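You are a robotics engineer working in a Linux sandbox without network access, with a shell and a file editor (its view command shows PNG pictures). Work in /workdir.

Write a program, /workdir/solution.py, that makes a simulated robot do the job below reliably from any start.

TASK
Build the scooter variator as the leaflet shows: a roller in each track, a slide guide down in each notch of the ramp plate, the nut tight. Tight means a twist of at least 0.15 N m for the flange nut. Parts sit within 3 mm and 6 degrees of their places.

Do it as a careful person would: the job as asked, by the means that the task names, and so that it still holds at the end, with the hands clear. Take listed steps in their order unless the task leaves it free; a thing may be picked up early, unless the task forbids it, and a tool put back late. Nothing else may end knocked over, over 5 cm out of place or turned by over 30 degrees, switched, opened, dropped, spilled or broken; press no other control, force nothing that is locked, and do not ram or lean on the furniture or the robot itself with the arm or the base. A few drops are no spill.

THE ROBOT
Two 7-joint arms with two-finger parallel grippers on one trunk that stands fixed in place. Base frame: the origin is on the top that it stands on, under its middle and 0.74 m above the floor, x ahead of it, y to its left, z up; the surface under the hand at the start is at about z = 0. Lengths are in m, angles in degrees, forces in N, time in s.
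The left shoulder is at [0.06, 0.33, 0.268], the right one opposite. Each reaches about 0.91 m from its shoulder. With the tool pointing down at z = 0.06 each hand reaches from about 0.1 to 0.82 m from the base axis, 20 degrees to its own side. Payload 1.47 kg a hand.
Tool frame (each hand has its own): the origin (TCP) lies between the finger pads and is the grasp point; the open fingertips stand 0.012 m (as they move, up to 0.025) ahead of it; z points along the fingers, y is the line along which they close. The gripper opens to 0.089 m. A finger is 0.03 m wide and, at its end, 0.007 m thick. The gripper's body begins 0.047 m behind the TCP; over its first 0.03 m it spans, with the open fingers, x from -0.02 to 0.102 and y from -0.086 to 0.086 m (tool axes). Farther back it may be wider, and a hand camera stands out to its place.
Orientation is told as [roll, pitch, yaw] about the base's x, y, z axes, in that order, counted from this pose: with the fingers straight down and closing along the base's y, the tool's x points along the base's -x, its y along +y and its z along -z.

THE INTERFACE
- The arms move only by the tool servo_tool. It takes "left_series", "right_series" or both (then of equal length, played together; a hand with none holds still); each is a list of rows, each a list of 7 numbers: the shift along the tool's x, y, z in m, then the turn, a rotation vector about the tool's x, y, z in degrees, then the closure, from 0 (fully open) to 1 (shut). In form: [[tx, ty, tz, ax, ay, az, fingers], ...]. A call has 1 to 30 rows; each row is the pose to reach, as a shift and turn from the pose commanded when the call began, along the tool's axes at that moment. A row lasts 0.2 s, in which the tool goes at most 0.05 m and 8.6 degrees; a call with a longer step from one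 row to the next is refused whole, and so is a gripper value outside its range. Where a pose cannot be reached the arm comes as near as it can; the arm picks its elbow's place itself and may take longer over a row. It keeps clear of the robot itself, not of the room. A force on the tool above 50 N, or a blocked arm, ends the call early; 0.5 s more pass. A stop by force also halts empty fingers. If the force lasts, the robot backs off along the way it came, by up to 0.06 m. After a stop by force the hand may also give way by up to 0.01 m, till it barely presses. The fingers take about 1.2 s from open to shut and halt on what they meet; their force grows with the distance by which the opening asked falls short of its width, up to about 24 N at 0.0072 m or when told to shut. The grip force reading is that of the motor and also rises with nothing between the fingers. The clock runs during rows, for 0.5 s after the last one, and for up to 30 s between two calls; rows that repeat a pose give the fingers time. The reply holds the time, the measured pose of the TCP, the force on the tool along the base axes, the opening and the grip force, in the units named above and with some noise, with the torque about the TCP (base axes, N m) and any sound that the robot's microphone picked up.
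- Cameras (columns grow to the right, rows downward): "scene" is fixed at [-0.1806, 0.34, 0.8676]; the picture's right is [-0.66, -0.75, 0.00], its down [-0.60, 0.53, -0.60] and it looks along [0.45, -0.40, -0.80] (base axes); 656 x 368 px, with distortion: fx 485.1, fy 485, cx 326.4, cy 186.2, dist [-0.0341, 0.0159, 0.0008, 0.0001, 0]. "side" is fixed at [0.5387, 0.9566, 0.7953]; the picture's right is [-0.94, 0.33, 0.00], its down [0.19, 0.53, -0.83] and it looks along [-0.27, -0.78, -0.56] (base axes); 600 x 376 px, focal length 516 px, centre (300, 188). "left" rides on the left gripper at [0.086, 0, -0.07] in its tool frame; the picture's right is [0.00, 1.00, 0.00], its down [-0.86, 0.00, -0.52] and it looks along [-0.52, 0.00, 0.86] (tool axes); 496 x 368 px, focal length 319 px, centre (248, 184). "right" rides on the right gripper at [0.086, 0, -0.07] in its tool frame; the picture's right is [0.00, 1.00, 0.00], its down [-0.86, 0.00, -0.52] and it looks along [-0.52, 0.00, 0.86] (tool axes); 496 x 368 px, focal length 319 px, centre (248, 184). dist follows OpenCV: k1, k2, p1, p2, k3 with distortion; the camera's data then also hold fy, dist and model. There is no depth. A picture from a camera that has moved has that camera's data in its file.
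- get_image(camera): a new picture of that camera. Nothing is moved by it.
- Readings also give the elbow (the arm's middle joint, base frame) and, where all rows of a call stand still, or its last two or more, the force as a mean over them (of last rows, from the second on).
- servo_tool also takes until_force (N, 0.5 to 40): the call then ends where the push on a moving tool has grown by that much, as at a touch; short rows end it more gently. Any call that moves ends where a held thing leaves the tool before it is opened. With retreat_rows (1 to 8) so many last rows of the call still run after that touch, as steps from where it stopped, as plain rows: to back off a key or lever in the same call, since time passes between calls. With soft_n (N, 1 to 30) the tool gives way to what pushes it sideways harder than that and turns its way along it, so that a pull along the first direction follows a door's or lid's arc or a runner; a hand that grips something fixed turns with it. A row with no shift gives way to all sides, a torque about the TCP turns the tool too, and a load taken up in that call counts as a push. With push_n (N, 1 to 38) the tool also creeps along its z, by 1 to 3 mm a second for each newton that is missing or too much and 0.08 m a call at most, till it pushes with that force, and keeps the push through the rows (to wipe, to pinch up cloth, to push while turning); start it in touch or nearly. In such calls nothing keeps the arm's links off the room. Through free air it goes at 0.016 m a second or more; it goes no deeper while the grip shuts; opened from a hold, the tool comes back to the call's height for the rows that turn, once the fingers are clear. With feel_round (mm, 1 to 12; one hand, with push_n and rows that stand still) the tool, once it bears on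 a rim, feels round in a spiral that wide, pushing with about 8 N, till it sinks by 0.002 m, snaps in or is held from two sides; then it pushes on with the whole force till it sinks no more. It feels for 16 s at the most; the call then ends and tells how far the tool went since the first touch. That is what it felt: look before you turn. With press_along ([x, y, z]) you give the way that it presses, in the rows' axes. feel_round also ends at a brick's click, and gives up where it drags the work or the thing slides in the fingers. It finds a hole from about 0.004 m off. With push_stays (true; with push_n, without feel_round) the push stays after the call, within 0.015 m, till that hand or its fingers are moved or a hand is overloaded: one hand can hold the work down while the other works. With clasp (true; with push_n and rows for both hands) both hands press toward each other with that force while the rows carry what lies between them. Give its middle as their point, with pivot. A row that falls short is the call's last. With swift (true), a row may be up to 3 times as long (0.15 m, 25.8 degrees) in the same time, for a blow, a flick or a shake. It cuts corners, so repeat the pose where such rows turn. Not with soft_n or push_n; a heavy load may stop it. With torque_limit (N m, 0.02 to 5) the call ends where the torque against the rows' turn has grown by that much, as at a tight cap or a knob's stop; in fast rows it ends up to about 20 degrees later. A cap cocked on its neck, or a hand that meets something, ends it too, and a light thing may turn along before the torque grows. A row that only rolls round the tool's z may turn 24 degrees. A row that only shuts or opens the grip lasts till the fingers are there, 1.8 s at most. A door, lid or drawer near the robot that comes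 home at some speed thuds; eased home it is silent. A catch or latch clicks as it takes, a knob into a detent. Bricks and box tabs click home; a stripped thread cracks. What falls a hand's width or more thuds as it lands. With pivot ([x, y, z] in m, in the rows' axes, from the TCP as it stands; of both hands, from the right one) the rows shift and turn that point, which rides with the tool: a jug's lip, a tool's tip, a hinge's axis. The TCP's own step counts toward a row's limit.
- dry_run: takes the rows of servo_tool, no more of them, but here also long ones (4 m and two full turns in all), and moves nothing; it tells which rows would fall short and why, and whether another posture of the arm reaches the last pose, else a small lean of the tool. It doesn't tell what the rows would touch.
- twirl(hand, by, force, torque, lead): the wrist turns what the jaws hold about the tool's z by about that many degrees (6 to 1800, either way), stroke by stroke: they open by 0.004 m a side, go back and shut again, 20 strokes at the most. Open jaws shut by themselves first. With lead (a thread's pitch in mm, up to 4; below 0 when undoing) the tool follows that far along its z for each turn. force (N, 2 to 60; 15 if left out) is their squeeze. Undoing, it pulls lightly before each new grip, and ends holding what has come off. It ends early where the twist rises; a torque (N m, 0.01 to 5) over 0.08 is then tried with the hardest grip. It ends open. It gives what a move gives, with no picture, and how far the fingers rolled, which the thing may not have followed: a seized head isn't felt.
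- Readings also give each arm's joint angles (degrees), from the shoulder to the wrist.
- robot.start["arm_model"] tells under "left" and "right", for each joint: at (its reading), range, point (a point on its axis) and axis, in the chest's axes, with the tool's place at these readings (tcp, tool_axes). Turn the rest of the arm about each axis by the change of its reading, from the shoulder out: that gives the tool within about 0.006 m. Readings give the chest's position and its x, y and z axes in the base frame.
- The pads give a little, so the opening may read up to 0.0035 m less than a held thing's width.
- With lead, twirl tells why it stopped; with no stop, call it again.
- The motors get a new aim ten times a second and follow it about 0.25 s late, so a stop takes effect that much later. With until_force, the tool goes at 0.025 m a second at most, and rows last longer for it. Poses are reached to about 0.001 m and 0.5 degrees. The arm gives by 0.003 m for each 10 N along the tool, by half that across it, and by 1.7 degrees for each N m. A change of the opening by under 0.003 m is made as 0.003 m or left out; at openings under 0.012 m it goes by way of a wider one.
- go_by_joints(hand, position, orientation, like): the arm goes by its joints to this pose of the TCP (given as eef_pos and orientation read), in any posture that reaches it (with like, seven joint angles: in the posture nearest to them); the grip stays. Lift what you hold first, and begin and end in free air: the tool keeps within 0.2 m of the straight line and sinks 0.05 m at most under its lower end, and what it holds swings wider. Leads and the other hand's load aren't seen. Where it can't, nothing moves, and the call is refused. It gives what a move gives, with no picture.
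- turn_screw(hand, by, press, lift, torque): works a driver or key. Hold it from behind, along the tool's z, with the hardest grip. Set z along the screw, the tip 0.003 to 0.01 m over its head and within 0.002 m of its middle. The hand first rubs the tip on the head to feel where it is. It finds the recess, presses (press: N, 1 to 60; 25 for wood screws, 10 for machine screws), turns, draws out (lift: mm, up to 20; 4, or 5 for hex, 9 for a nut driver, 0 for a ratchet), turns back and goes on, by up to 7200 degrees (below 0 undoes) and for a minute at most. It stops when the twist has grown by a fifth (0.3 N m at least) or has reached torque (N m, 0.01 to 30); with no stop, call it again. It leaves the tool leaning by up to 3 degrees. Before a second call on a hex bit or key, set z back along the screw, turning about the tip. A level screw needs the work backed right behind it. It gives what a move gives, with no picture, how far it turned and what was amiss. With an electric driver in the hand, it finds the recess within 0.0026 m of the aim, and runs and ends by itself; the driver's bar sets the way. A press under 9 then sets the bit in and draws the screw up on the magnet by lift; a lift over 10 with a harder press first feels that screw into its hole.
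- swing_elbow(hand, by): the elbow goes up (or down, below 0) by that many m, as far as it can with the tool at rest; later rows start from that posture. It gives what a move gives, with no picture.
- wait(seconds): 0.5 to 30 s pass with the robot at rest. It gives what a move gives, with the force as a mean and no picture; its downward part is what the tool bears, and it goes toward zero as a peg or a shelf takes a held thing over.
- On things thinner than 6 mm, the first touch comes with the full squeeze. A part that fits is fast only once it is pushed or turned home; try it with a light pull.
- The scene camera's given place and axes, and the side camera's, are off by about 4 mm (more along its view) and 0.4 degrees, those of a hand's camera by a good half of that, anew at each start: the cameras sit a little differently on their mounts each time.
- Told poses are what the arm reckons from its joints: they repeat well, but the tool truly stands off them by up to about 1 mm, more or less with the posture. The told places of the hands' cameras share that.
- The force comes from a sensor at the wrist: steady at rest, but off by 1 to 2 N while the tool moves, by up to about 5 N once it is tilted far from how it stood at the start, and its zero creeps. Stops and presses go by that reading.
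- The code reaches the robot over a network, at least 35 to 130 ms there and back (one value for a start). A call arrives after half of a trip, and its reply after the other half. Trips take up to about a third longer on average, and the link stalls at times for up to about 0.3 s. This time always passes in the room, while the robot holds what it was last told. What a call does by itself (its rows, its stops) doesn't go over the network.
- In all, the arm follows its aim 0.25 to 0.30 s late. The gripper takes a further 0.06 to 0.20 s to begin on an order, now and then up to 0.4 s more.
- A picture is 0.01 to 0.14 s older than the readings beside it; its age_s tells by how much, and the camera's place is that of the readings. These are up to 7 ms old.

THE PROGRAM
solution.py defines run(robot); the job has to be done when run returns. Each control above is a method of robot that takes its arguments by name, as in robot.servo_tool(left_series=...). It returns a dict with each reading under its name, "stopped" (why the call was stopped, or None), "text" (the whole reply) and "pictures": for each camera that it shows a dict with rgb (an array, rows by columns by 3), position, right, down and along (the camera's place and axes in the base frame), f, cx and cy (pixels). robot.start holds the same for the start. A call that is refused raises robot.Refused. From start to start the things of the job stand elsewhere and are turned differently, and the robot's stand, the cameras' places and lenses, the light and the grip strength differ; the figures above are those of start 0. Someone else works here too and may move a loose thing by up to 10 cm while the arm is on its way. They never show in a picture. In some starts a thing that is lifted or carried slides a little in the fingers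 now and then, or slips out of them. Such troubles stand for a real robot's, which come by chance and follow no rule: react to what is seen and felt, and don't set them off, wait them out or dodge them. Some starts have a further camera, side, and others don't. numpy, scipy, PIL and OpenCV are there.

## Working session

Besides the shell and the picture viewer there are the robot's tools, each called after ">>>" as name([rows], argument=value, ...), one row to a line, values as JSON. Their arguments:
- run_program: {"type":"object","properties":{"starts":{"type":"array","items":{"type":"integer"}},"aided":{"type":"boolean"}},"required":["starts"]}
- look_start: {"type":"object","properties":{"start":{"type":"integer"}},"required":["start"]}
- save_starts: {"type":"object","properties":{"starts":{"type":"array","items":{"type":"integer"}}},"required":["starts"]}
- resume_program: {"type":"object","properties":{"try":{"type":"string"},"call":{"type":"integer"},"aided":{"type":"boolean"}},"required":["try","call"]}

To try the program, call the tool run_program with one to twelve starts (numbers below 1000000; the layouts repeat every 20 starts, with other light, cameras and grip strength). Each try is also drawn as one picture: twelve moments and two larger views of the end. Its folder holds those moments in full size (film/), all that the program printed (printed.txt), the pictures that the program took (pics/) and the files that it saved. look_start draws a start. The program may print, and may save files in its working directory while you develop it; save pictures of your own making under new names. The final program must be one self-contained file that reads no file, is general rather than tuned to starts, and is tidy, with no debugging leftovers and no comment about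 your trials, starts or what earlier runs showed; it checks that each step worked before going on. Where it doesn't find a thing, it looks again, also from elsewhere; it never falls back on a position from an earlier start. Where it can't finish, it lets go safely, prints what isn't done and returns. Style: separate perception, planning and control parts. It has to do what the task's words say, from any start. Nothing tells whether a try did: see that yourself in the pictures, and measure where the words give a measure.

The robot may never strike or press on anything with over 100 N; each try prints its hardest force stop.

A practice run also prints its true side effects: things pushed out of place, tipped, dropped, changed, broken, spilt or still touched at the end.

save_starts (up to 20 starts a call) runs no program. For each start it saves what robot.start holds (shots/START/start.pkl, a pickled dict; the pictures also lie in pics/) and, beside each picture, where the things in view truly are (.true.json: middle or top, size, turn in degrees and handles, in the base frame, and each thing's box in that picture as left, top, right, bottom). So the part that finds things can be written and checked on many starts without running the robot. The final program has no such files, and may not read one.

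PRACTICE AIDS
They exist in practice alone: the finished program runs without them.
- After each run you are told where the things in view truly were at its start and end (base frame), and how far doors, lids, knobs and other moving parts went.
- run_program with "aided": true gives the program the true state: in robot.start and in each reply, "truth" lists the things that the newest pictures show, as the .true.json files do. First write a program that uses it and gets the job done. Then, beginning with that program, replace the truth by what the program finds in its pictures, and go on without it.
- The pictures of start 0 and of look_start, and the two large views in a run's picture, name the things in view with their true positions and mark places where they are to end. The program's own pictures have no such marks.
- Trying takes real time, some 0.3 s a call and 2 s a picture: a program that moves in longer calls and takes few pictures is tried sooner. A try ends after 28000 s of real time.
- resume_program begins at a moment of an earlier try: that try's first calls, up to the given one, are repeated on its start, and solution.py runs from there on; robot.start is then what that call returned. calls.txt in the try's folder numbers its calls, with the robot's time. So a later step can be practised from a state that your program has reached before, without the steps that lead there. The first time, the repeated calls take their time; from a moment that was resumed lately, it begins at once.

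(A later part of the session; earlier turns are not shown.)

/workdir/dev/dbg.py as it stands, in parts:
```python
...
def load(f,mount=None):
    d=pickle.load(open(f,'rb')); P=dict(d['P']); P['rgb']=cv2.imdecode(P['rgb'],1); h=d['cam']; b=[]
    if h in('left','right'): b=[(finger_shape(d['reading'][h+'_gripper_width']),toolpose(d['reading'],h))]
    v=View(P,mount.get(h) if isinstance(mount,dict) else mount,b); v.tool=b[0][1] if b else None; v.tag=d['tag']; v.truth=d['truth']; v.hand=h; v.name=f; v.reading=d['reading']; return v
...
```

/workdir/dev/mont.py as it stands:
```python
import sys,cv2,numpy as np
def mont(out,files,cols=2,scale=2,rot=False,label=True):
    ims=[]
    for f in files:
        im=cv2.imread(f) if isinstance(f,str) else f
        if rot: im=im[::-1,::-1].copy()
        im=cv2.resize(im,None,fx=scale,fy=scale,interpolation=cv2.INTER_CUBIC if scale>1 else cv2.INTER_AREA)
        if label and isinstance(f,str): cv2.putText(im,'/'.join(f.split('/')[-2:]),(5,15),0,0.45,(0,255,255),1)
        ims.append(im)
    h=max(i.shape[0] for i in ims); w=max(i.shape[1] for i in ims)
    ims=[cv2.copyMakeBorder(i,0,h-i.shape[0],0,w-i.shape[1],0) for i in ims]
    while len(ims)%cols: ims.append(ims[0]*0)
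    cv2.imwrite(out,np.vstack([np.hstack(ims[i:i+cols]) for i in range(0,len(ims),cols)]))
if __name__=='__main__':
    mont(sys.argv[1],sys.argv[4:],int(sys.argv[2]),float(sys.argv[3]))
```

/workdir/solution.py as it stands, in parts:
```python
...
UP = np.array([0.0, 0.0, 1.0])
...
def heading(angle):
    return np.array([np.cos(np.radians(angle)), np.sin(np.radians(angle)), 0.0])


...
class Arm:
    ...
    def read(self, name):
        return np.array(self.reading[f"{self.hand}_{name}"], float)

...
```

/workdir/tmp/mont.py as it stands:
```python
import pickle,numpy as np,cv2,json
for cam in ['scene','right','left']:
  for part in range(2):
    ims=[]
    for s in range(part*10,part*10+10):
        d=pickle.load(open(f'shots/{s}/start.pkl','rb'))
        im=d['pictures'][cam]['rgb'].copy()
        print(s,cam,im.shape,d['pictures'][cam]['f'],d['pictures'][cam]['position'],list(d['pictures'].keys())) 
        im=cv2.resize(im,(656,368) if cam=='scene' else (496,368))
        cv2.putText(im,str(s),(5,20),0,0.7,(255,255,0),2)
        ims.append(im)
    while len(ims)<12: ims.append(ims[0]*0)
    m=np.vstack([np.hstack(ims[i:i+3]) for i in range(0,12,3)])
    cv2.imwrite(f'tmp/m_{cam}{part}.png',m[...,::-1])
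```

```bash
cd /workdir && cat dev/src/6_plan.py dev/src/7_arm.py dev/shim.py dev/c1.py dev/dbg.py
```

```text
# ======================================================================================
# Planning
# ======================================================================================

class Chain:
    """Kinematics of one arm, from the model that the robot tells at the start."""

    def __init__(self, start, hand):
        model, chest = start["arm_model"][hand], np.array(start["chest axes"])
        self.at = np.array(model["at"])
        self.low, self.high = np.array(model["range"]).T
        self.points = np.array(model["point"] + [model["tcp"]]) @ chest + start["chest position"]
        axes = np.array(model["axis"]) @ chest
        self.axes = axes / np.linalg.norm(axes, axis=1, keepdims=True)
        self.tool = Rotation.from_matrix((np.array(model["tool_axes"]) @ chest).T).as_matrix()
        self.shoulder = self.points[0]

    def forward(self, joints):
        """For rows of joint angles: the seven joints' points and the TCP, the joints' axes, the tool's axes."""
        joints = np.atleast_2d(joints)
        R = np.tile(np.eye(3), (len(joints), 1, 1))
        points, axes = [np.tile(self.shoulder, (len(joints), 1))], []
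        for j in range(7):
            axes.append(R @ self.axes[j])
            R = R @ Rotation.from_rotvec(np.outer(joints[:, j] - self.at[j], self.axes[j]), degrees=True).as_matrix()
            points.append(points[-1] + R @ (self.points[j + 1] - self.points[j]))
        return np.stack(points, 1), np.stack(axes, 1), R @ self.tool

    def pose(self, joints):
        points, _, R = self.forward(joints)
        return Pose(points[0, 7], R[0])

    def solve(self, pose, wrist=0.0):
        """Elbow-up joint angles for a tool pose with joint 5 at the angle wrist, or None."""
        swing = azimuth(pose.p - self.shoulder) * np.sign(self.axes[0, 2])
        joints, free = np.array([swing, -10, 0, 140, wrist, -30 if wrist else 50, 0]), [0, 1, 2, 3, 5, 6]
        for count in range(40):
            points, axes, R = (a[0] for a in self.forward(joints))
            error = np.r_[pose.p - points[7], 0.2 * Rotation.from_matrix(pose.R @ R.T).as_rotvec()]
            if np.abs(error).max() < 1e-4:
                return joints if self.allows(joints) else None
            if count == 0:
                joints[6] = np.degrees(error[3:] @ axes[6] / 0.2)
                continue
            slopes = np.c_[np.cross(axes, points[7] - points[:7]), 0.2 * axes][free]
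            step = np.degrees(np.linalg.solve(slopes @ slopes.T + 1e-4 * np.eye(6), slopes @ error))
            joints[free] += step / max(1, np.abs(step).max() / 15)
            joints[6] = wrap(joints[6])
        return None

    def allows(self, joints):
        return bool(np.all((joints > self.low + 3) & (joints < self.high - 3)))

    def balls(self, joints):
        """Centres (rows, n, 3) and radii of balls that cover the links."""
        points, axes, R = self.forward(joints)
        shoulder, elbow, wrist, tcp = points[:, 0], points[:, 3], points[:, 4], points[:, 7]
        centres = [shoulder + (elbow - shoulder) * t for t in (0.0, 0.35, 0.7)] + [elbow]
        centres += [elbow + (wrist - elbow) * t for t in (0.3, 0.6, 1.0)]
        centres += [tcp - R[:, :, 2] * z for z in (0.25, 0.18)]
        return np.stack(centres, 1), np.array([0.12, 0.09, 0.09, 0.11, 0.09, 0.09, 0.10, 0.055, 0.05])


def hand_balls(width):
    """Balls (x, y, z, radius in the tool frame) that cover the hand at this opening, with a margin."""
    tip, y = finger_reach(width), width / 2
    half = [(x, y + 0.0035, tip - z, 0.005) for x in np.linspace(-0.0125, 0.0125, 5) for z in (0.005, 0.013, 0.024)]
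    half += [(x, y + 0.008, tip - z, 0.007) for x in (-0.003, 0.003) for z in (0.015, 0.026)]
    half += [(0, y + 0.016, tip - 0.054, 0.024), (0, y + 0.034, tip - 0.078, 0.03), (0, 0.03, -0.105, 0.045)]
    half = np.array(half)
    rest = [(0.086, 0, -0.078, 0.034), (0.055, 0, -0.10, 0.025), (-0.04, 0, -0.135, 0.045), (0, 0, -0.15, 0.05)]
    return np.vstack([half, half * [1, -1, 1, 1], rest])


def block(outline, top):
    """A convex upright obstacle as rows of (outward normal, offset); the outline runs anticlockwise."""
    sides = np.roll(outline, -1, 0) - outline
    normals = sides[:, ::-1] * [1, -1] / np.linalg.norm(sides, axis=1, keepdims=True)
    return np.vstack([np.c_[normals, np.zeros(len(sides)), (normals * outline).sum(1)], [0, 0, 1, top]])


def post(centre, radius, top):
    return block(ring(radius * 1.035, 12) + centre[:2], top)


def placed(outline, pose):
    return outline @ turn(pose.yaw)[:2, :2].T + pose.p[:2]


def gap(obstacles, centres, radii):
    """The least distance between the balls and the obstacles; below 0 where they overlap."""
    planes = np.vstack(obstacles)
    firsts = np.cumsum([0] + [len(o) for o in obstacles[:-1]])
    distances = np.maximum.reduceat(centres @ planes[:, :3].T - planes[:, 3], firsts, axis=-1)
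    return float((distances.min(-1) - radii).min())


MAST = [post(np.zeros(2), 0.055, 0.08), block(rectangle(-0.09, 0.075, -0.03, 0.03), 0.125),
        block(rectangle(-0.2, 0.015, -0.02, 0.02), 1.0)]


class Planner:
    """Finds postures and joint routes for one arm that keep clear of the room and of the other arm."""

    WRISTS = (0.0, 165.0, -165.0)  # the turned-over wrist reaches close to the arm's own foot

    def __init__(self, chain, obstacles, other_arm):
        self.chain, self.obstacles, self.other_arm = chain, obstacles, other_arm
        self.side = np.sign(chain.shoulder[1])
        self.own_foot = [post(chain.shoulder, 0.065, 0.015), post(chain.shoulder, 0.05, 0.33)]

    def clearance(self, joints, balls):
        """Least distance to anything, over rows of joint angles, with these balls round the hand."""
        points, _, R = self.chain.forward(joints)
        links, link_radii = self.chain.balls(joints)
        hand = points[:, 7:] + balls[:, :3] @ R.transpose(0, 2, 1)
        obstacles, (others, other_radii) = self.obstacles(), self.other_arm()
        centres, radii = np.concatenate([links, hand], 1), np.r_[link_radii, balls[:, 3]]
        between = np.linalg.norm(centres[:, :, None] - others, axis=-1) - radii[:, None] - other_radii
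        return min(gap(obstacles, links[:, 1:], link_radii[1:]), gap(obstacles + self.own_foot, hand, balls[:, 3]),
                   float(between.min()))

    def posture(self, poses, balls):
        """(clearance, joint angles at each pose) in the best of the wrist postures that reach them all."""
        best = (-np.inf, None)
        for wrist in self.WRISTS:
            joints = [self.chain.solve(poses[0], wrist)]
            joints += [self.chain.solve(pose, wrist) for pose in poses[1:] if joints[0] is not None]
            if all(q is not None for q in joints) and np.ptp([q[6] for q in joints]) < 90:
                joints = np.array(joints)
                between = np.vstack([np.linspace(a, b, 5) for a, b in zip(joints, np.vstack([joints[1:], joints[-1:]]))])
                best = max(best, (self.clearance(between, balls), joints), key=lambda option: option[0])
                if wrist == 0:
                    break
        return best

    def route(self, start, goal, balls):
        """Joint angles to go through from start to goal, by the first way that is clear."""
        wanted = min(0.01, self.clearance(start, balls), self.clearance(goal, balls)) - 0.002
        best = (-np.inf, None)
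        for stops in self._ways(start, goal):
            path = [start] + stops + [goal]
            samples = np.vstack([np.linspace(a, b, 2 + int(np.max(np.abs(b - a) / [2, 2, 4, 2, 6, 4, 8])))
                                 for a, b in zip(path, path[1:])])
            clear = self.clearance(samples, balls)
            if clear >= wanted:
                return path[1:]
            best = max(best, (clear, path[1:]), key=lambda option: option[0])
        return best[1] if best[0] > min(wanted, 0) - 0.005 else None

    def _ways(self, start, goal):
        yield []
        ends = [(q, min(self.WRISTS, key=lambda wrist: abs(wrist - q[4]))) for q in (start, goal)]
        poses = [self.chain.pose(q) for q in (start, goal)]
        hubs = [[pose.p + UP * rise for pose in poses] for rise in (0.04, 0.1)]
        for z, radius, angle in itertools.product((0.17, 0.28), (0.29, 0.35), (45, 20, 65, 0)):
            hub = self.chain.shoulder * [1, 1, 0] + radius * heading(-self.side * angle) + UP * z
            hubs.append([hub, hub])
        for points in hubs:
            stops = []
            for point, (end, wrist) in zip(points, ends):
                facing = azimuth(point - self.chain.shoulder) + (0 if wrist else 180)
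                stops.append(self.chain.solve(Pose.tool(*point, facing), wrist))
                if stops[-1] is not None:
                    stops[-1][6] = end[6]
            if all(q is not None for q in stops):
                yield stops


# ======================================================================================
# Control
# ======================================================================================

FULL_OPENING = 0.089


class Setback(Exception):
    """A step did not work out, and may be tried again."""


class Arm:
    """One arm with its gripper and its camera."""

    def __init__(self, robot, hand, obstacles):
        self.robot, self.hand, self.reading = robot, hand, robot.start
        self.chain = Chain(robot.start, hand)
        self.planner = Planner(self.chain, obstacles, lambda: self.partner.balls())
        self.partner, self.mount, self.load = None, Pose.level(0, 0, 0), np.zeros((0, 4))
        self.aim, self.opening = self.pose, FULL_OPENING

    def read(self, name):
        return np.array(self.reading[f"{self.hand}_{name}"], float)

    @property
    def pose(self):
        return Pose(self.read("eef_pos"), turn(self.read("orientation"), "xyz") @ DOWN)

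    @property
    def joints(self):
        return self.read("joint angles")

    @property
    def width(self):
        return float(self.read("gripper_width"))

    def hand_balls(self):
        return np.vstack([hand_balls(self.width), self.load])

    def balls(self):
        (links,), radii = self.chain.balls(self.joints)
        hand = self.hand_balls()
        return np.vstack([links, self.pose.outward(hand[:, :3])]), np.r_[radii, hand[:, 3]]

    def look(self):
        picture = self.robot.get_image(camera=self.hand)["pictures"][self.hand]
        return View(picture, self.mount, [(finger_shape(self.width), self.pose)])

    def travel(self, pose, joints=None):
        """Goes through free air to the pose, by the joints, so that the elbow stays up."""
        if joints is None:
            clear, found = self.planner.posture([pose], self.hand_balls())
            if clear < -0.005:
                raise Setback(f"the {self.hand} hand has no room at {pose.p.round(2)}")
            joints = found[0]
        route = self.planner.route(self.joints, joints, self.hand_balls())
        if route is None:
            raise Setback(f"the {self.hand} arm has no free way to {pose.p.round(2)}")
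        for stop in route:
            legs = 1 + int(abs(stop[4] - self.joints[4]) // 20) * (abs(stop[4] - self.joints[4]) > 60)
            for between in np.linspace(self.joints, stop, legs + 1)[1:-1]:
                self._go(between)
            self._go(stop, pose if stop is route[-1] else None)

    def _go(self, joints, pose=None, splits=3):
        pose = pose or self.chain.pose(joints)
        try:
            self.reading = self.robot.go_by_joints(
                hand=self.hand, position=pose.p.tolist(), like=joints.tolist(),
                orientation=Rotation.from_matrix(pose.R @ DOWN).as_euler("xyz", degrees=True).tolist())
        except self.robot.Refused as refusal:
            if not splits:
                raise Setback(f"the {self.hand} arm cannot go on: {refusal}") from None
            self._go((self.joints + joints) / 2, None, splits - 1)
            self._go(joints, pose, splits - 1)
            return
        self.aim = pose
        if self.reading["stopped"]:
            self.aim = self.pose
            raise Setback(self.reading["stopped"])

    def move(self, pose, step=0.03, **guards):
        """Goes straight to the pose.  Returns why it stopped early, or None."""
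        shift = self.aim.inward(pose.p)
        twist = Rotation.from_matrix(self.aim.R.T @ pose.R).as_rotvec(degrees=True)
        count = int(np.clip(np.ceil(max(np.linalg.norm(shift) / step, np.linalg.norm(twist) / 8)), 1, 29))
        rows = [[*(shift * i / count).tolist(), *(twist * i / count).tolist(), self._closure()]
                for i in (*range(1, count + 1), count)]
        self.reading = self.robot.servo_tool(**{f"{self.hand}_series": rows}, **guards)
        if guards.keys() - {"until_force"} or self.reading["stopped"] and self.pose.inward(pose.p) @ shift < -1e-6:
            self.aim = self.pose
        elif self.reading["stopped"]:
            done = self.aim.inward(self.pose.p) @ shift / max(shift @ shift, 1e-12)
            self.aim = self.aim @ Pose(shift * done, Rotation.from_rotvec(twist * done, degrees=True).as_matrix())
        else:
            self.aim = pose
        return self.reading["stopped"]

    def _closure(self):
        return float(np.clip(1 - self.opening / FULL_OPENING, 0, 1))

    def fingers(self, opening):
        """Sets the opening; 0 grips."""
        if opening != self.opening:
            self.opening = opening
            self.reading = self.robot.servo_tool(**{f"{self.hand}_series": [[0.0] * 6 + [self._closure()]]})


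# ---- development only ----
import pickle as _pickle, time as _time
class Logged:
    def __init__(s,robot): s.r=robot; s.start=robot.start; s.Refused=robot.Refused; s.last=robot.start; s.n=0; s.f=open('log.txt','w'); s.tag=''; s.calls=0
    def __getattr__(s,name):
        def call(**kw):
            s.calls+=1
            try: o=getattr(s.r,name)(**kw)
            except s.r.Refused as e:
                s.f.write(f'{s.calls} {name} REFUSED {e} {kw}\n'); s.f.flush(); raise
            if name=='get_image':
                s.n+=1; c=kw['camera']; P=dict(o['pictures'][c]); P['rgb']=cv2.imencode('.png',P['rgb'])[1]
                _pickle.dump(dict(P=P,cam=c,tag=s.tag,truth=o.get('truth'),reading={k:v for k,v in s.last.items() if k not in('pictures','text')}),open(f'v{s.n:03d}.pkl','wb'))
                s.f.write(f'{s.calls} picture {s.n} {c} {s.tag}\n')
            elif name!='dry_run':
                s.last=o; h=kw.get('hand') or ('left' if 'left_series' in kw else 'right')
                extra={k:v for k,v in kw.items() if k not in('hand','like','position','orientation') and 'series' not in k}
                s.f.write(f"{s.calls} t={o['t']} {name[:5]} {h[0]} {o[h+'_eef_pos']} {o[h+'_orientation']} F{o[h+'_wrist_force']} w={o[h+'_gripper_width']} J{np.round(o[h+'_joint angles']).astype(int).tolist()} {extra or ''} {o.get('fingers rolled','')} {o['stopped'] or ''}\n")
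            s.f.flush(); return o
        return call
def run(robot):
    robot=Logged(robot)
    obs=MAST+[np.array([[0,1,0,-0.53]]),np.array([[-0.809,0,0.588,-0.43*0.809],[0,0,1,0.27]]),post(np.array([0.33,0]),0.2,0.08)]
    L,R=[Arm(robot,h,lambda:obs) for h in('left','right')]; L.partner,R.partner=R,L
    V=[]; robot.tag='survey'
    for A,s in ((L,1),(R,-1)):
        A.travel(Pose.tool(0.33,0.36*s,0.32,-90*s))
    for A in (L,R): V.append(A.look())
    robot.get_image(camera='scene')
    for A,s in ((L,1),(R,-1)):
        A.travel(Pose.tool(0.28,0.13*s,0.32,0)); V.append(A.look())
        A.travel(Pose.tool(0.33,0.32*s,0.32,90*s)); V.append(A.look())
    xs=np.arange(0.15,0.5,0.004); ys=np.arange(-0.3,0.3,0.004)
    G=np.stack([*np.meshgrid(xs,ys,indexing='ij'),np.full((len(xs),len(ys)),0.008)],-1); acc=0
    for v in V:
        c=v.rgb.astype(np.float32); m=((c[...,0]>1.3*c[...,1])&(c[...,2]>0.85*c[...,1])).astype(np.float32)
        acc=acc+cv2.remap(m,v.project(G).astype(np.float32),None,cv2.INTER_LINEAR)
    acc=cv2.blur(np.minimum(acc,1),(37,37)); i=np.unravel_index(acc.argmax(),acc.shape); C=G[i]; print('pulley',C)
    obs[-1]=post(C,0.065,0.08)
    T=[t for t in robot.get_image(camera='scene')['truth']]
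    for k,P in robot.start['pictures'].items(): pass
    T={(t['name'],tuple(t['centre'])):t for t in T+robot.start['truth']}.values()
    for A,s in ((R,-1),(L,1)):
        robot.tag='calib'; az=azimuth(C-A.chain.shoulder)
        for a in (45,135,225,315): A.travel(Pose.tool(*C[:2],0.135,az+a)); A.look()
        A.fingers(0.032); n=0
        for t in T:
            if t['name'] in('steel sleeve','ramp plate','slide guide','flange nut','roller weight') and t['centre'][1]*s>0:
                if t['name']=='roller weight':
                    n+=1
                    if n>2: continue
                robot.tag='hover '+t['name']; z=t['foot_top_z'][1]+0.045
                opts=[]
                for a in np.random.permutation(np.arange(0,360,25)):
                    poses=[Pose.tool(*t['centre'][:2],zz,a) for zz in (0.14,z)]
                    c,q=A.planner.posture(poses,A.hand_balls())
                    if c>0: break
                else: print('no pose',t['name'],t['centre']); continue
                try:
                    A.travel(poses[0],q[0]); A.move(poses[1]); A.look(); A.move(poses[0])
                except Setback as e: print(t['name'],e)
        A.travel(Pose.tool(0.33,0.38*s,0.25,180))
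import sys,os,glob,pickle,time,numpy as np,cv2
sys.path.insert(0,'/workdir/dev')
from mont import mont
np.set_printoptions(precision=4,suppress=True,linewidth=170)
for _f in sorted(glob.glob('/workdir/dev/src/[1-8]*.py')): exec(compile(open(_f).read(),_f,'exec'))
def toolpose(o,h): return Pose(np.array(o[h+'_eef_pos']),Rotation.from_euler('xyz',o[h+'_orientation'],degrees=True).as_matrix()@DOWN)
def draw(view,things,scale=2,crop=None,gain=1):
    im=cv2.resize(np.clip(view.rgb[...,::-1]*float(gain),0,255).astype(np.uint8),None,fx=scale,fy=scale,interpolation=cv2.INTER_CUBIC); al=[]
    for shape,pose in things:
        px=view.edges(shape,pose)[1]; al.append(px)
        for u in (px+0.5)*scale-0.5: cv2.circle(im,tuple((u*16).astype(int)),14,(0,0,255),-1,cv2.LINE_AA,4)
    if crop:
        c=((np.vstack(al).mean(0) if len(np.vstack(al)) else view.centre)*scale).astype(int)+crop; im=cv2.copyMakeBorder(im,crop,crop,crop,crop,0); c=np.clip(c,crop,[im.shape[1]-crop,im.shape[0]-crop]); im=im[c[1]-crop:c[1]+crop,c[0]-crop:c[0]+crop].copy()
    return im
def label(im,t): cv2.putText(im,str(t),(4,14),0,0.45,(0,255,255),1); return im
def load(f,mount=None):
    d=pickle.load(open(f,'rb')); P=dict(d['P']); P['rgb']=cv2.imdecode(P['rgb'],1); h=d['cam']; b=[]
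    if h in('left','right'): b=[(finger_shape(d['reading'][h+'_gripper_width']),toolpose(d['reading'],h))]
    v=View(P,mount.get(h) if isinstance(mount,dict) else mount,b); v.tool=b[0][1] if b else None; v.tag=d['tag']; v.truth=d['truth']; v.hand=h; v.name=f; v.reading=d['reading']; return v
def loadall(d,tag='',mount=None): return [v for v in (load(f,mount) for f in sorted(glob.glob(d+'/v*.pkl'))) if v.tag.startswith(tag)]
def sheet(V,out='tmp/a.png',cols=4,scale=1): mont(out,[label(np.ascontiguousarray(v.rgb[:368,:496,::-1]),v.name[5:]+' '+v.tag) for v in V],cols,scale)
```

View /workdir/start0/pics/000_scene.png

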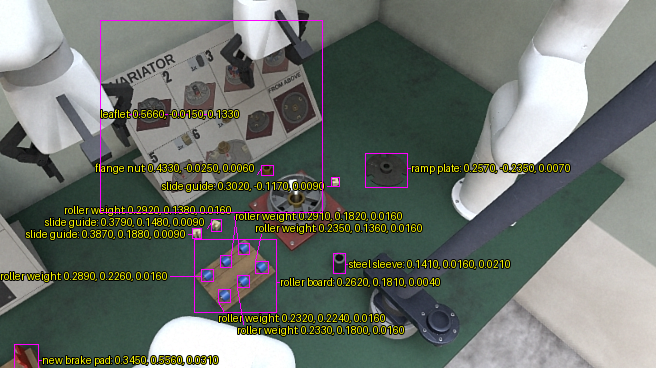

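```bash
cd /workdir && cat dev/mont.py && python3 -c "
import json,glob
for s in range(20):
    T={}
    for f in glob.glob(f'shots/{s}/**/*.true.json',recursive=True):
        d=json.load(open(f))
        d=d if isinstance(d,list) else d.get('things',d)
        for t in d: T[(t['name'],tuple(t['centre']))]=t
    if s==0:
        for t in T.values(): print(t)
    print(s,[(k[0][:9],round(k[1][0],2),round(k[1][1],2)) for k in T if k[0] not in('roller weight',)])
"; ls shots/0 shots/0/pics
```

```text
import sys,cv2,numpy as np
def mont(out,files,cols=2,scale=2,rot=False,label=True):
    ims=[]
    for f in files:
        im=cv2.imread(f) if isinstance(f,str) else f
        if rot: im=im[::-1,::-1].copy()
        im=cv2.resize(im,None,fx=scale,fy=scale,interpolation=cv2.INTER_CUBIC if scale>1 else cv2.INTER_AREA)
        if label and isinstance(f,str): cv2.putText(im,'/'.join(f.split('/')[-2:]),(5,15),0,0.45,(0,255,255),1)
        ims.append(im)
    h=max(i.shape[0] for i in ims); w=max(i.shape[1] for i in ims)
    ims=[cv2.copyMakeBorder(i,0,h-i.shape[0],0,w-i.shape[1],0) for i in ims]
    while len(ims)%cols: ims.append(ims[0]*0)
    cv2.imwrite(out,np.vstack([np.hstack(ims[i:i+cols]) for i in range(0,len(ims),cols)]))
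if __name__=='__main__':
    mont(sys.argv[1],sys.argv[4:],int(sys.argv[2]),float(sys.argv[3]))
{'name': 'steel sleeve', 'centre': [0.141, 0.016, 0.021], 'size': [0.024, 0.024, 0.042], 'yaw': -122.0, 'tilt': 0, 'foot_top_z': [0.0, 0.042]}
{'name': 'roller weight', 'centre': [0.232, 0.224, 0.016], 'size': [0.02, 0.02, 0.015], 'yaw': 2.0, 'tilt': 90, 'foot_top_z': [0.005, 0.027]}
{'name': 'roller weight', 'centre': [0.233, 0.18, 0.016], 'size': [0.02, 0.02, 0.015], 'yaw': 2.0, 'tilt': 90, 'foot_top_z': [0.005, 0.027]}
{'name': 'roller weight', 'centre': [0.235, 0.136, 0.016], 'size': [0.02, 0.02, 0.015], 'yaw': 2.0, 'tilt': 90, 'foot_top_z': [0.005, 0.027]}
{'name': 'roller weight', 'centre': [0.289, 0.226, 0.016], 'size': [0.02, 0.02, 0.015], 'yaw': -178.0, 'tilt': 90, 'foot_top_z': [0.005, 0.027], 'box': [179, 0, 195, 18]}
{'name': 'roller weight', 'centre': [0.291, 0.182, 0.016], 'size': [0.02, 0.02, 0.015], 'yaw': -178.0, 'tilt': 90, 'foot_top_z': [0.005, 0.027], 'box': [140, 0, 158, 19]}
{'name': 'roller weight', 'centre': [0.292, 0.138, 0.016], 'size': [0.02, 0.02, 0.015], 'yaw': -178.0, 'tilt': 90, 'foot_top_z': [0.005, 0.027], 'box': [101, 1, 121, 21]}
{'name': 'ramp plate', 'centre': [0.257, -0.235, 0.007], 'size': [0.097, 0.097, 0.014], 'yaw': 82.0, 'tilt': 0, 'foot_top_z': [0.0, 0.014]}
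{'name': 'slide guide', 'centre': [0.302, -0.117, 0.009], 'size': [0.013, 0.016, 0.017], 'yaw': 58.0, 'tilt': 0, 'foot_top_z': [0.0, 0.017]}
{'name': 'slide guide', 'centre': [0.379, 0.148, 0.009], 'size': [0.013, 0.016, 0.017], 'yaw': 114.0, 'tilt': 0, 'foot_top_z': [0.0, 0.017], 'box': [126, 77, 144, 94]}
{'name': 'slide guide', 'centre': [0.387, 0.188, 0.009], 'size': [0.013, 0.016, 0.017], 'yaw': 148.0, 'tilt': 0, 'foot_top_z': [0.0, 0.017], 'box': [158, 84, 174, 100]}
{'name': 'flange nut', 'centre': [0.433, -0.025, 0.006], 'size': [0.027, 0.027, 0.012], 'yaw': -31.0, 'tilt': 0, 'foot_top_z': [0.0, 0.012], 'box': [10, 113, 34, 132]}
{'name': 'leaflet', 'centre': [0.566, -0.015, 0.133], 'size': [0.42, 0.193, 0.265], 'yaw': -90.0, 'tilt': 0, 'foot_top_z': [0.0, 0.265], 'box': [0, 146, 192, 368]}
{'name': 'roller board', 'centre': [0.262, 0.181, 0.004], 'size': [0.124, 0.1, 0.009], 'yaw': -88.0, 'tilt': 0, 'foot_top_z': [0.0, 0.009], 'box': [96, 0, 206, 31]}
{'name': 'new brake pad', 'centre': [0.345, 0.556, 0.031], 'size': [0.008, 0.076, 0.051], 'yaw': -90.0, 'tilt': 3, 'foot_top_z': [0.006, 0.057], 'box': [440, 24, 480, 92]}
0 [('steel sle', 0.14, 0.02), ('ramp plat', 0.26, -0.23), ('slide gui', 0.3, -0.12), ('slide gui', 0.38, 0.15), ('slide gui', 0.39, 0.19), ('flange nu', 0.43, -0.03), ('leaflet', 0.57, -0.01), ('roller bo', 0.26, 0.18), ('new brake', 0.34, 0.56)]
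1 [('steel sle', 0.45, -0.21), ('ramp plat', 0.16, -0.21), ('slide gui', 0.17, -0.01), ('slide gui', 0.24, -0.06), ('slide gui', 0.21, 0.08), ('flange nu', 0.46, -0.04), ('roller bo', 0.38, 0.17), ('leaflet', 0.6, -0.14)]
2 [('steel sle', 0.26, -0.27), ('ramp plat', 0.39, -0.31), ('slide gui', 0.42, -0.1), ('slide gui', 0.15, -0.15), ('slide gui', 0.21, -0.0), ('flange nu', 0.42, -0.16), ('leaflet', 0.57, -0.12), ('roller bo', 0.33, 0.11)]
3 [('steel sle', 0.15, -0.15), ('ramp plat', 0.35, -0.21), ('slide gui', 0.17, -0.02), ('slide gui', 0.46, -0.0), ('slide gui', 0.27, 0.03), ('flange nu', 0.22, -0.01), ('leaflet', 0.61, -0.11), ('roller bo', 0.24, 0.18)]
4 [('steel sle', 0.39, -0.19), ('ramp plat', 0.19, -0.28), ('slide gui', 0.22, 0.01), ('slide gui', 0.18, 0.24), ('slide gui', 0.32, -0.01), ('flange nu', 0.36, -0.1), ('leaflet', 0.53, -0.1), ('roller bo', 0.31, 0.12)]
5 [('steel sle', 0.39, -0.2), ('ramp plat', 0.26, -0.23), ('slide gui', 0.5, 0.06), ('slide gui', 0.4, 0.11), ('slide gui', 0.49, 0.25), ('flange nu', 0.16, -0.05), ('roller bo', 0.2, 0.13), ('leaflet', 0.62, -0.01)]
6 [('steel sle', 0.13, -0.1), ('ramp plat', 0.32, -0.21), ('slide gui', 0.38, 0.12), ('slide gui', 0.27, 0.33), ('slide gui', 0.16, 0.07), ('flange nu', 0.27, -0.09), ('leaflet', 0.6, 0.0), ('roller bo', 0.42, 0.23), ('new brake', 0.4, 0.61), ('pad stand', 0.4, 0.63)]
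7 [('steel sle', 0.32, -0.1), ('ramp plat', 0.39, -0.26), ('slide gui', 0.35, 0.38), ('slide gui', 0.48, 0.12), ('slide gui', 0.47, -0.04), ('flange nu', 0.14, -0.03), ('roller bo', 0.24, 0.19), ('leaflet', 0.62, -0.06), ('new brake', 0.4, 0.56), ('pad stand', 0.4, 0.58)]
8 [('steel sle', 0.2, 0.01), ('ramp plat', 0.24, -0.26), ('slide gui', 0.19, 0.11), ('slide gui', 0.48, -0.08), ('slide gui', 0.45, 0.08), ('flange nu', 0.24, -0.07), ('roller bo', 0.33, 0.07), ('leaflet', 0.63, -0.1)]
9 [('steel sle', 0.23, 0.06), ('ramp plat', 0.25, -0.28), ('slide gui', 0.48, -0.02), ('slide gui', 0.21, -0.02), ('slide gui', 0.46, 0.08), ('flange nu', 0.49, -0.15), ('leaflet', 0.63, -0.13), ('roller bo', 0.37, 0.06), ('new brake', 0.4, 0.46)]
10 [('steel sle', 0.15, -0.06), ('ramp plat', 0.39, -0.34), ('slide gui', 0.5, -0.15), ('slide gui', 0.5, -0.05), ('slide gui', 0.37, 0.0), ('flange nu', 0.29, -0.26), ('leaflet', 0.63, -0.08), ('roller bo', 0.34, 0.13)]
11 [('steel sle', 0.47, -0.15), ('ramp plat', 0.34, -0.29), ('slide gui', 0.48, 0.18), ('slide gui', 0.19, 0.08), ('slide gui', 0.26, 0.25), ('flange nu', 0.22, -0.09), ('leaflet', 0.62, -0.01), ('roller bo', 0.35, 0.17)]
12 [('steel sle', 0.41, -0.29), ('ramp plat', 0.21, -0.21), ('slide gui', 0.24, -0.07), ('slide gui', 0.36, 0.1), ('slide gui', 0.47, 0.35), ('flange nu', 0.31, -0.27), ('roller bo', 0.32, 0.2), ('leaflet', 0.55, 0.04), ('new brake', 0.4, 0.56)]
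13 [('steel sle', 0.38, 0.21), ('ramp plat', 0.17, -0.0), ('slide gui', 0.56, 0.37), ('slide gui', 0.2, 0.13), ('slide gui', 0.34, 0.38), ('flange nu', 0.34, -0.18), ('leaflet', 0.57, 0.06), ('new brake', 0.34, 0.66), ('roller bo', 0.27, 0.29), ('pad stand', 0.34, 0.68)]
14 [('steel sle', 0.42, 0.15), ('ramp plat', 0.39, -0.22), ('slide gui', 0.47, -0.12), ('slide gui', 0.4, 0.32), ('slide gui', 0.48, -0.05), ('flange nu', 0.2, 0.05), ('new brake', 0.4, 0.56), ('leaflet', 0.62, -0.03), ('roller bo', 0.27, 0.19), ('pad stand', 0.4, 0.58)]
15 [('steel sle', 0.23, 0.01), ('ramp plat', 0.25, -0.27), ('slide gui', 0.12, 0.01), ('slide gui', 0.42, 0.1), ('slide gui', 0.42, 0.25), ('flange nu', 0.41, -0.19), ('leaflet', 0.59, -0.04), ('roller bo', 0.33, 0.17), ('new brake', 0.4, 0.56)]
16 [('steel sle', 0.19, 0.15), ('ramp plat', 0.37, -0.3), ('slide gui', 0.35, -0.19), ('slide gui', 0.47, 0.2), ('flange nu', 0.26, -0.14), ('leaflet', 0.61, 0.08), ('new brake', 0.4, 0.56), ('pad stand', 0.4, 0.58), ('new brake', 0.4, 0.6), ('leaflet', 0.62, 0.67)]
17 [('steel sle', 0.29, 0.18), ('ramp plat', 0.29, -0.23), ('slide gui', 0.25, 0.09), ('slide gui', 0.45, -0.1), ('slide gui', 0.48, 0.07), ('flange nu', 0.19, 0.09), ('roller bo', 0.4, 0.2), ('leaflet', 0.62, -0.0)]
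18 [('steel sle', 0.36, 0.22), ('ramp plat', 0.38, -0.13), ('slide gui', 0.51, 0.4), ('slide gui', 0.49, 0.35), ('slide gui', 0.42, 0.34), ('flange nu', 0.28, -0.07), ('leaflet', 0.61, 0.09), ('new brake', 0.4, 0.66), ('new brake', 0.4, 0.7), ('pad stand', 0.4, 0.68)]
19 [('steel sle', 0.11, -0.09), ('ramp plat', 0.24, -0.41), ('slide gui', 0.35, -0.28), ('slide gui', 0.44, 0.15), ('slide gui', 0.33, 0.07), ('flange nu', 0.3, 0.02), ('leaflet', 0.52, -0.15), ('roller bo', 0.18, 0.09), ('new brake', 0.34, 0.46)]
shots/0:
pics
start.pkl

shots/0/pics:
000_left.json
000_left.png
000_left.true.json
000_right.json
000_right.png
000_right.true.json
000_scene.json
000_scene.png
000_scene.true.json
000_side.json
000_side.png
000_side.true.json
```

```bash
cd /workdir && python3 - <<'E'
s=open('dev/c1.py').read()
s=s.replace("""    for k,P in robot.start['pictures'].items(): pass
""","""    for t in T+robot.start['truth']:
        if t['name']=='leaflet' and t['centre'][1]<0.3:
            n=heading(t['yaw']-90); e=np.array(t['centre'])+0.096*n; e[2]=0; N=n*0.809+UP*0.588; s_=heading(t['yaw'])
            obs[-2]=np.array([[*N,N@e],[0,0,1,0.27],[*s_,s_@e+0.21],[*-s_,-s_@e+0.21]])
""")
open('dev/c1.py','w').write(s)
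E
cat dev/src/[1-7]*.py dev/shim.py dev/c1.py > solution.py && python3 -c "import solution"
```

```text
(no output)
```

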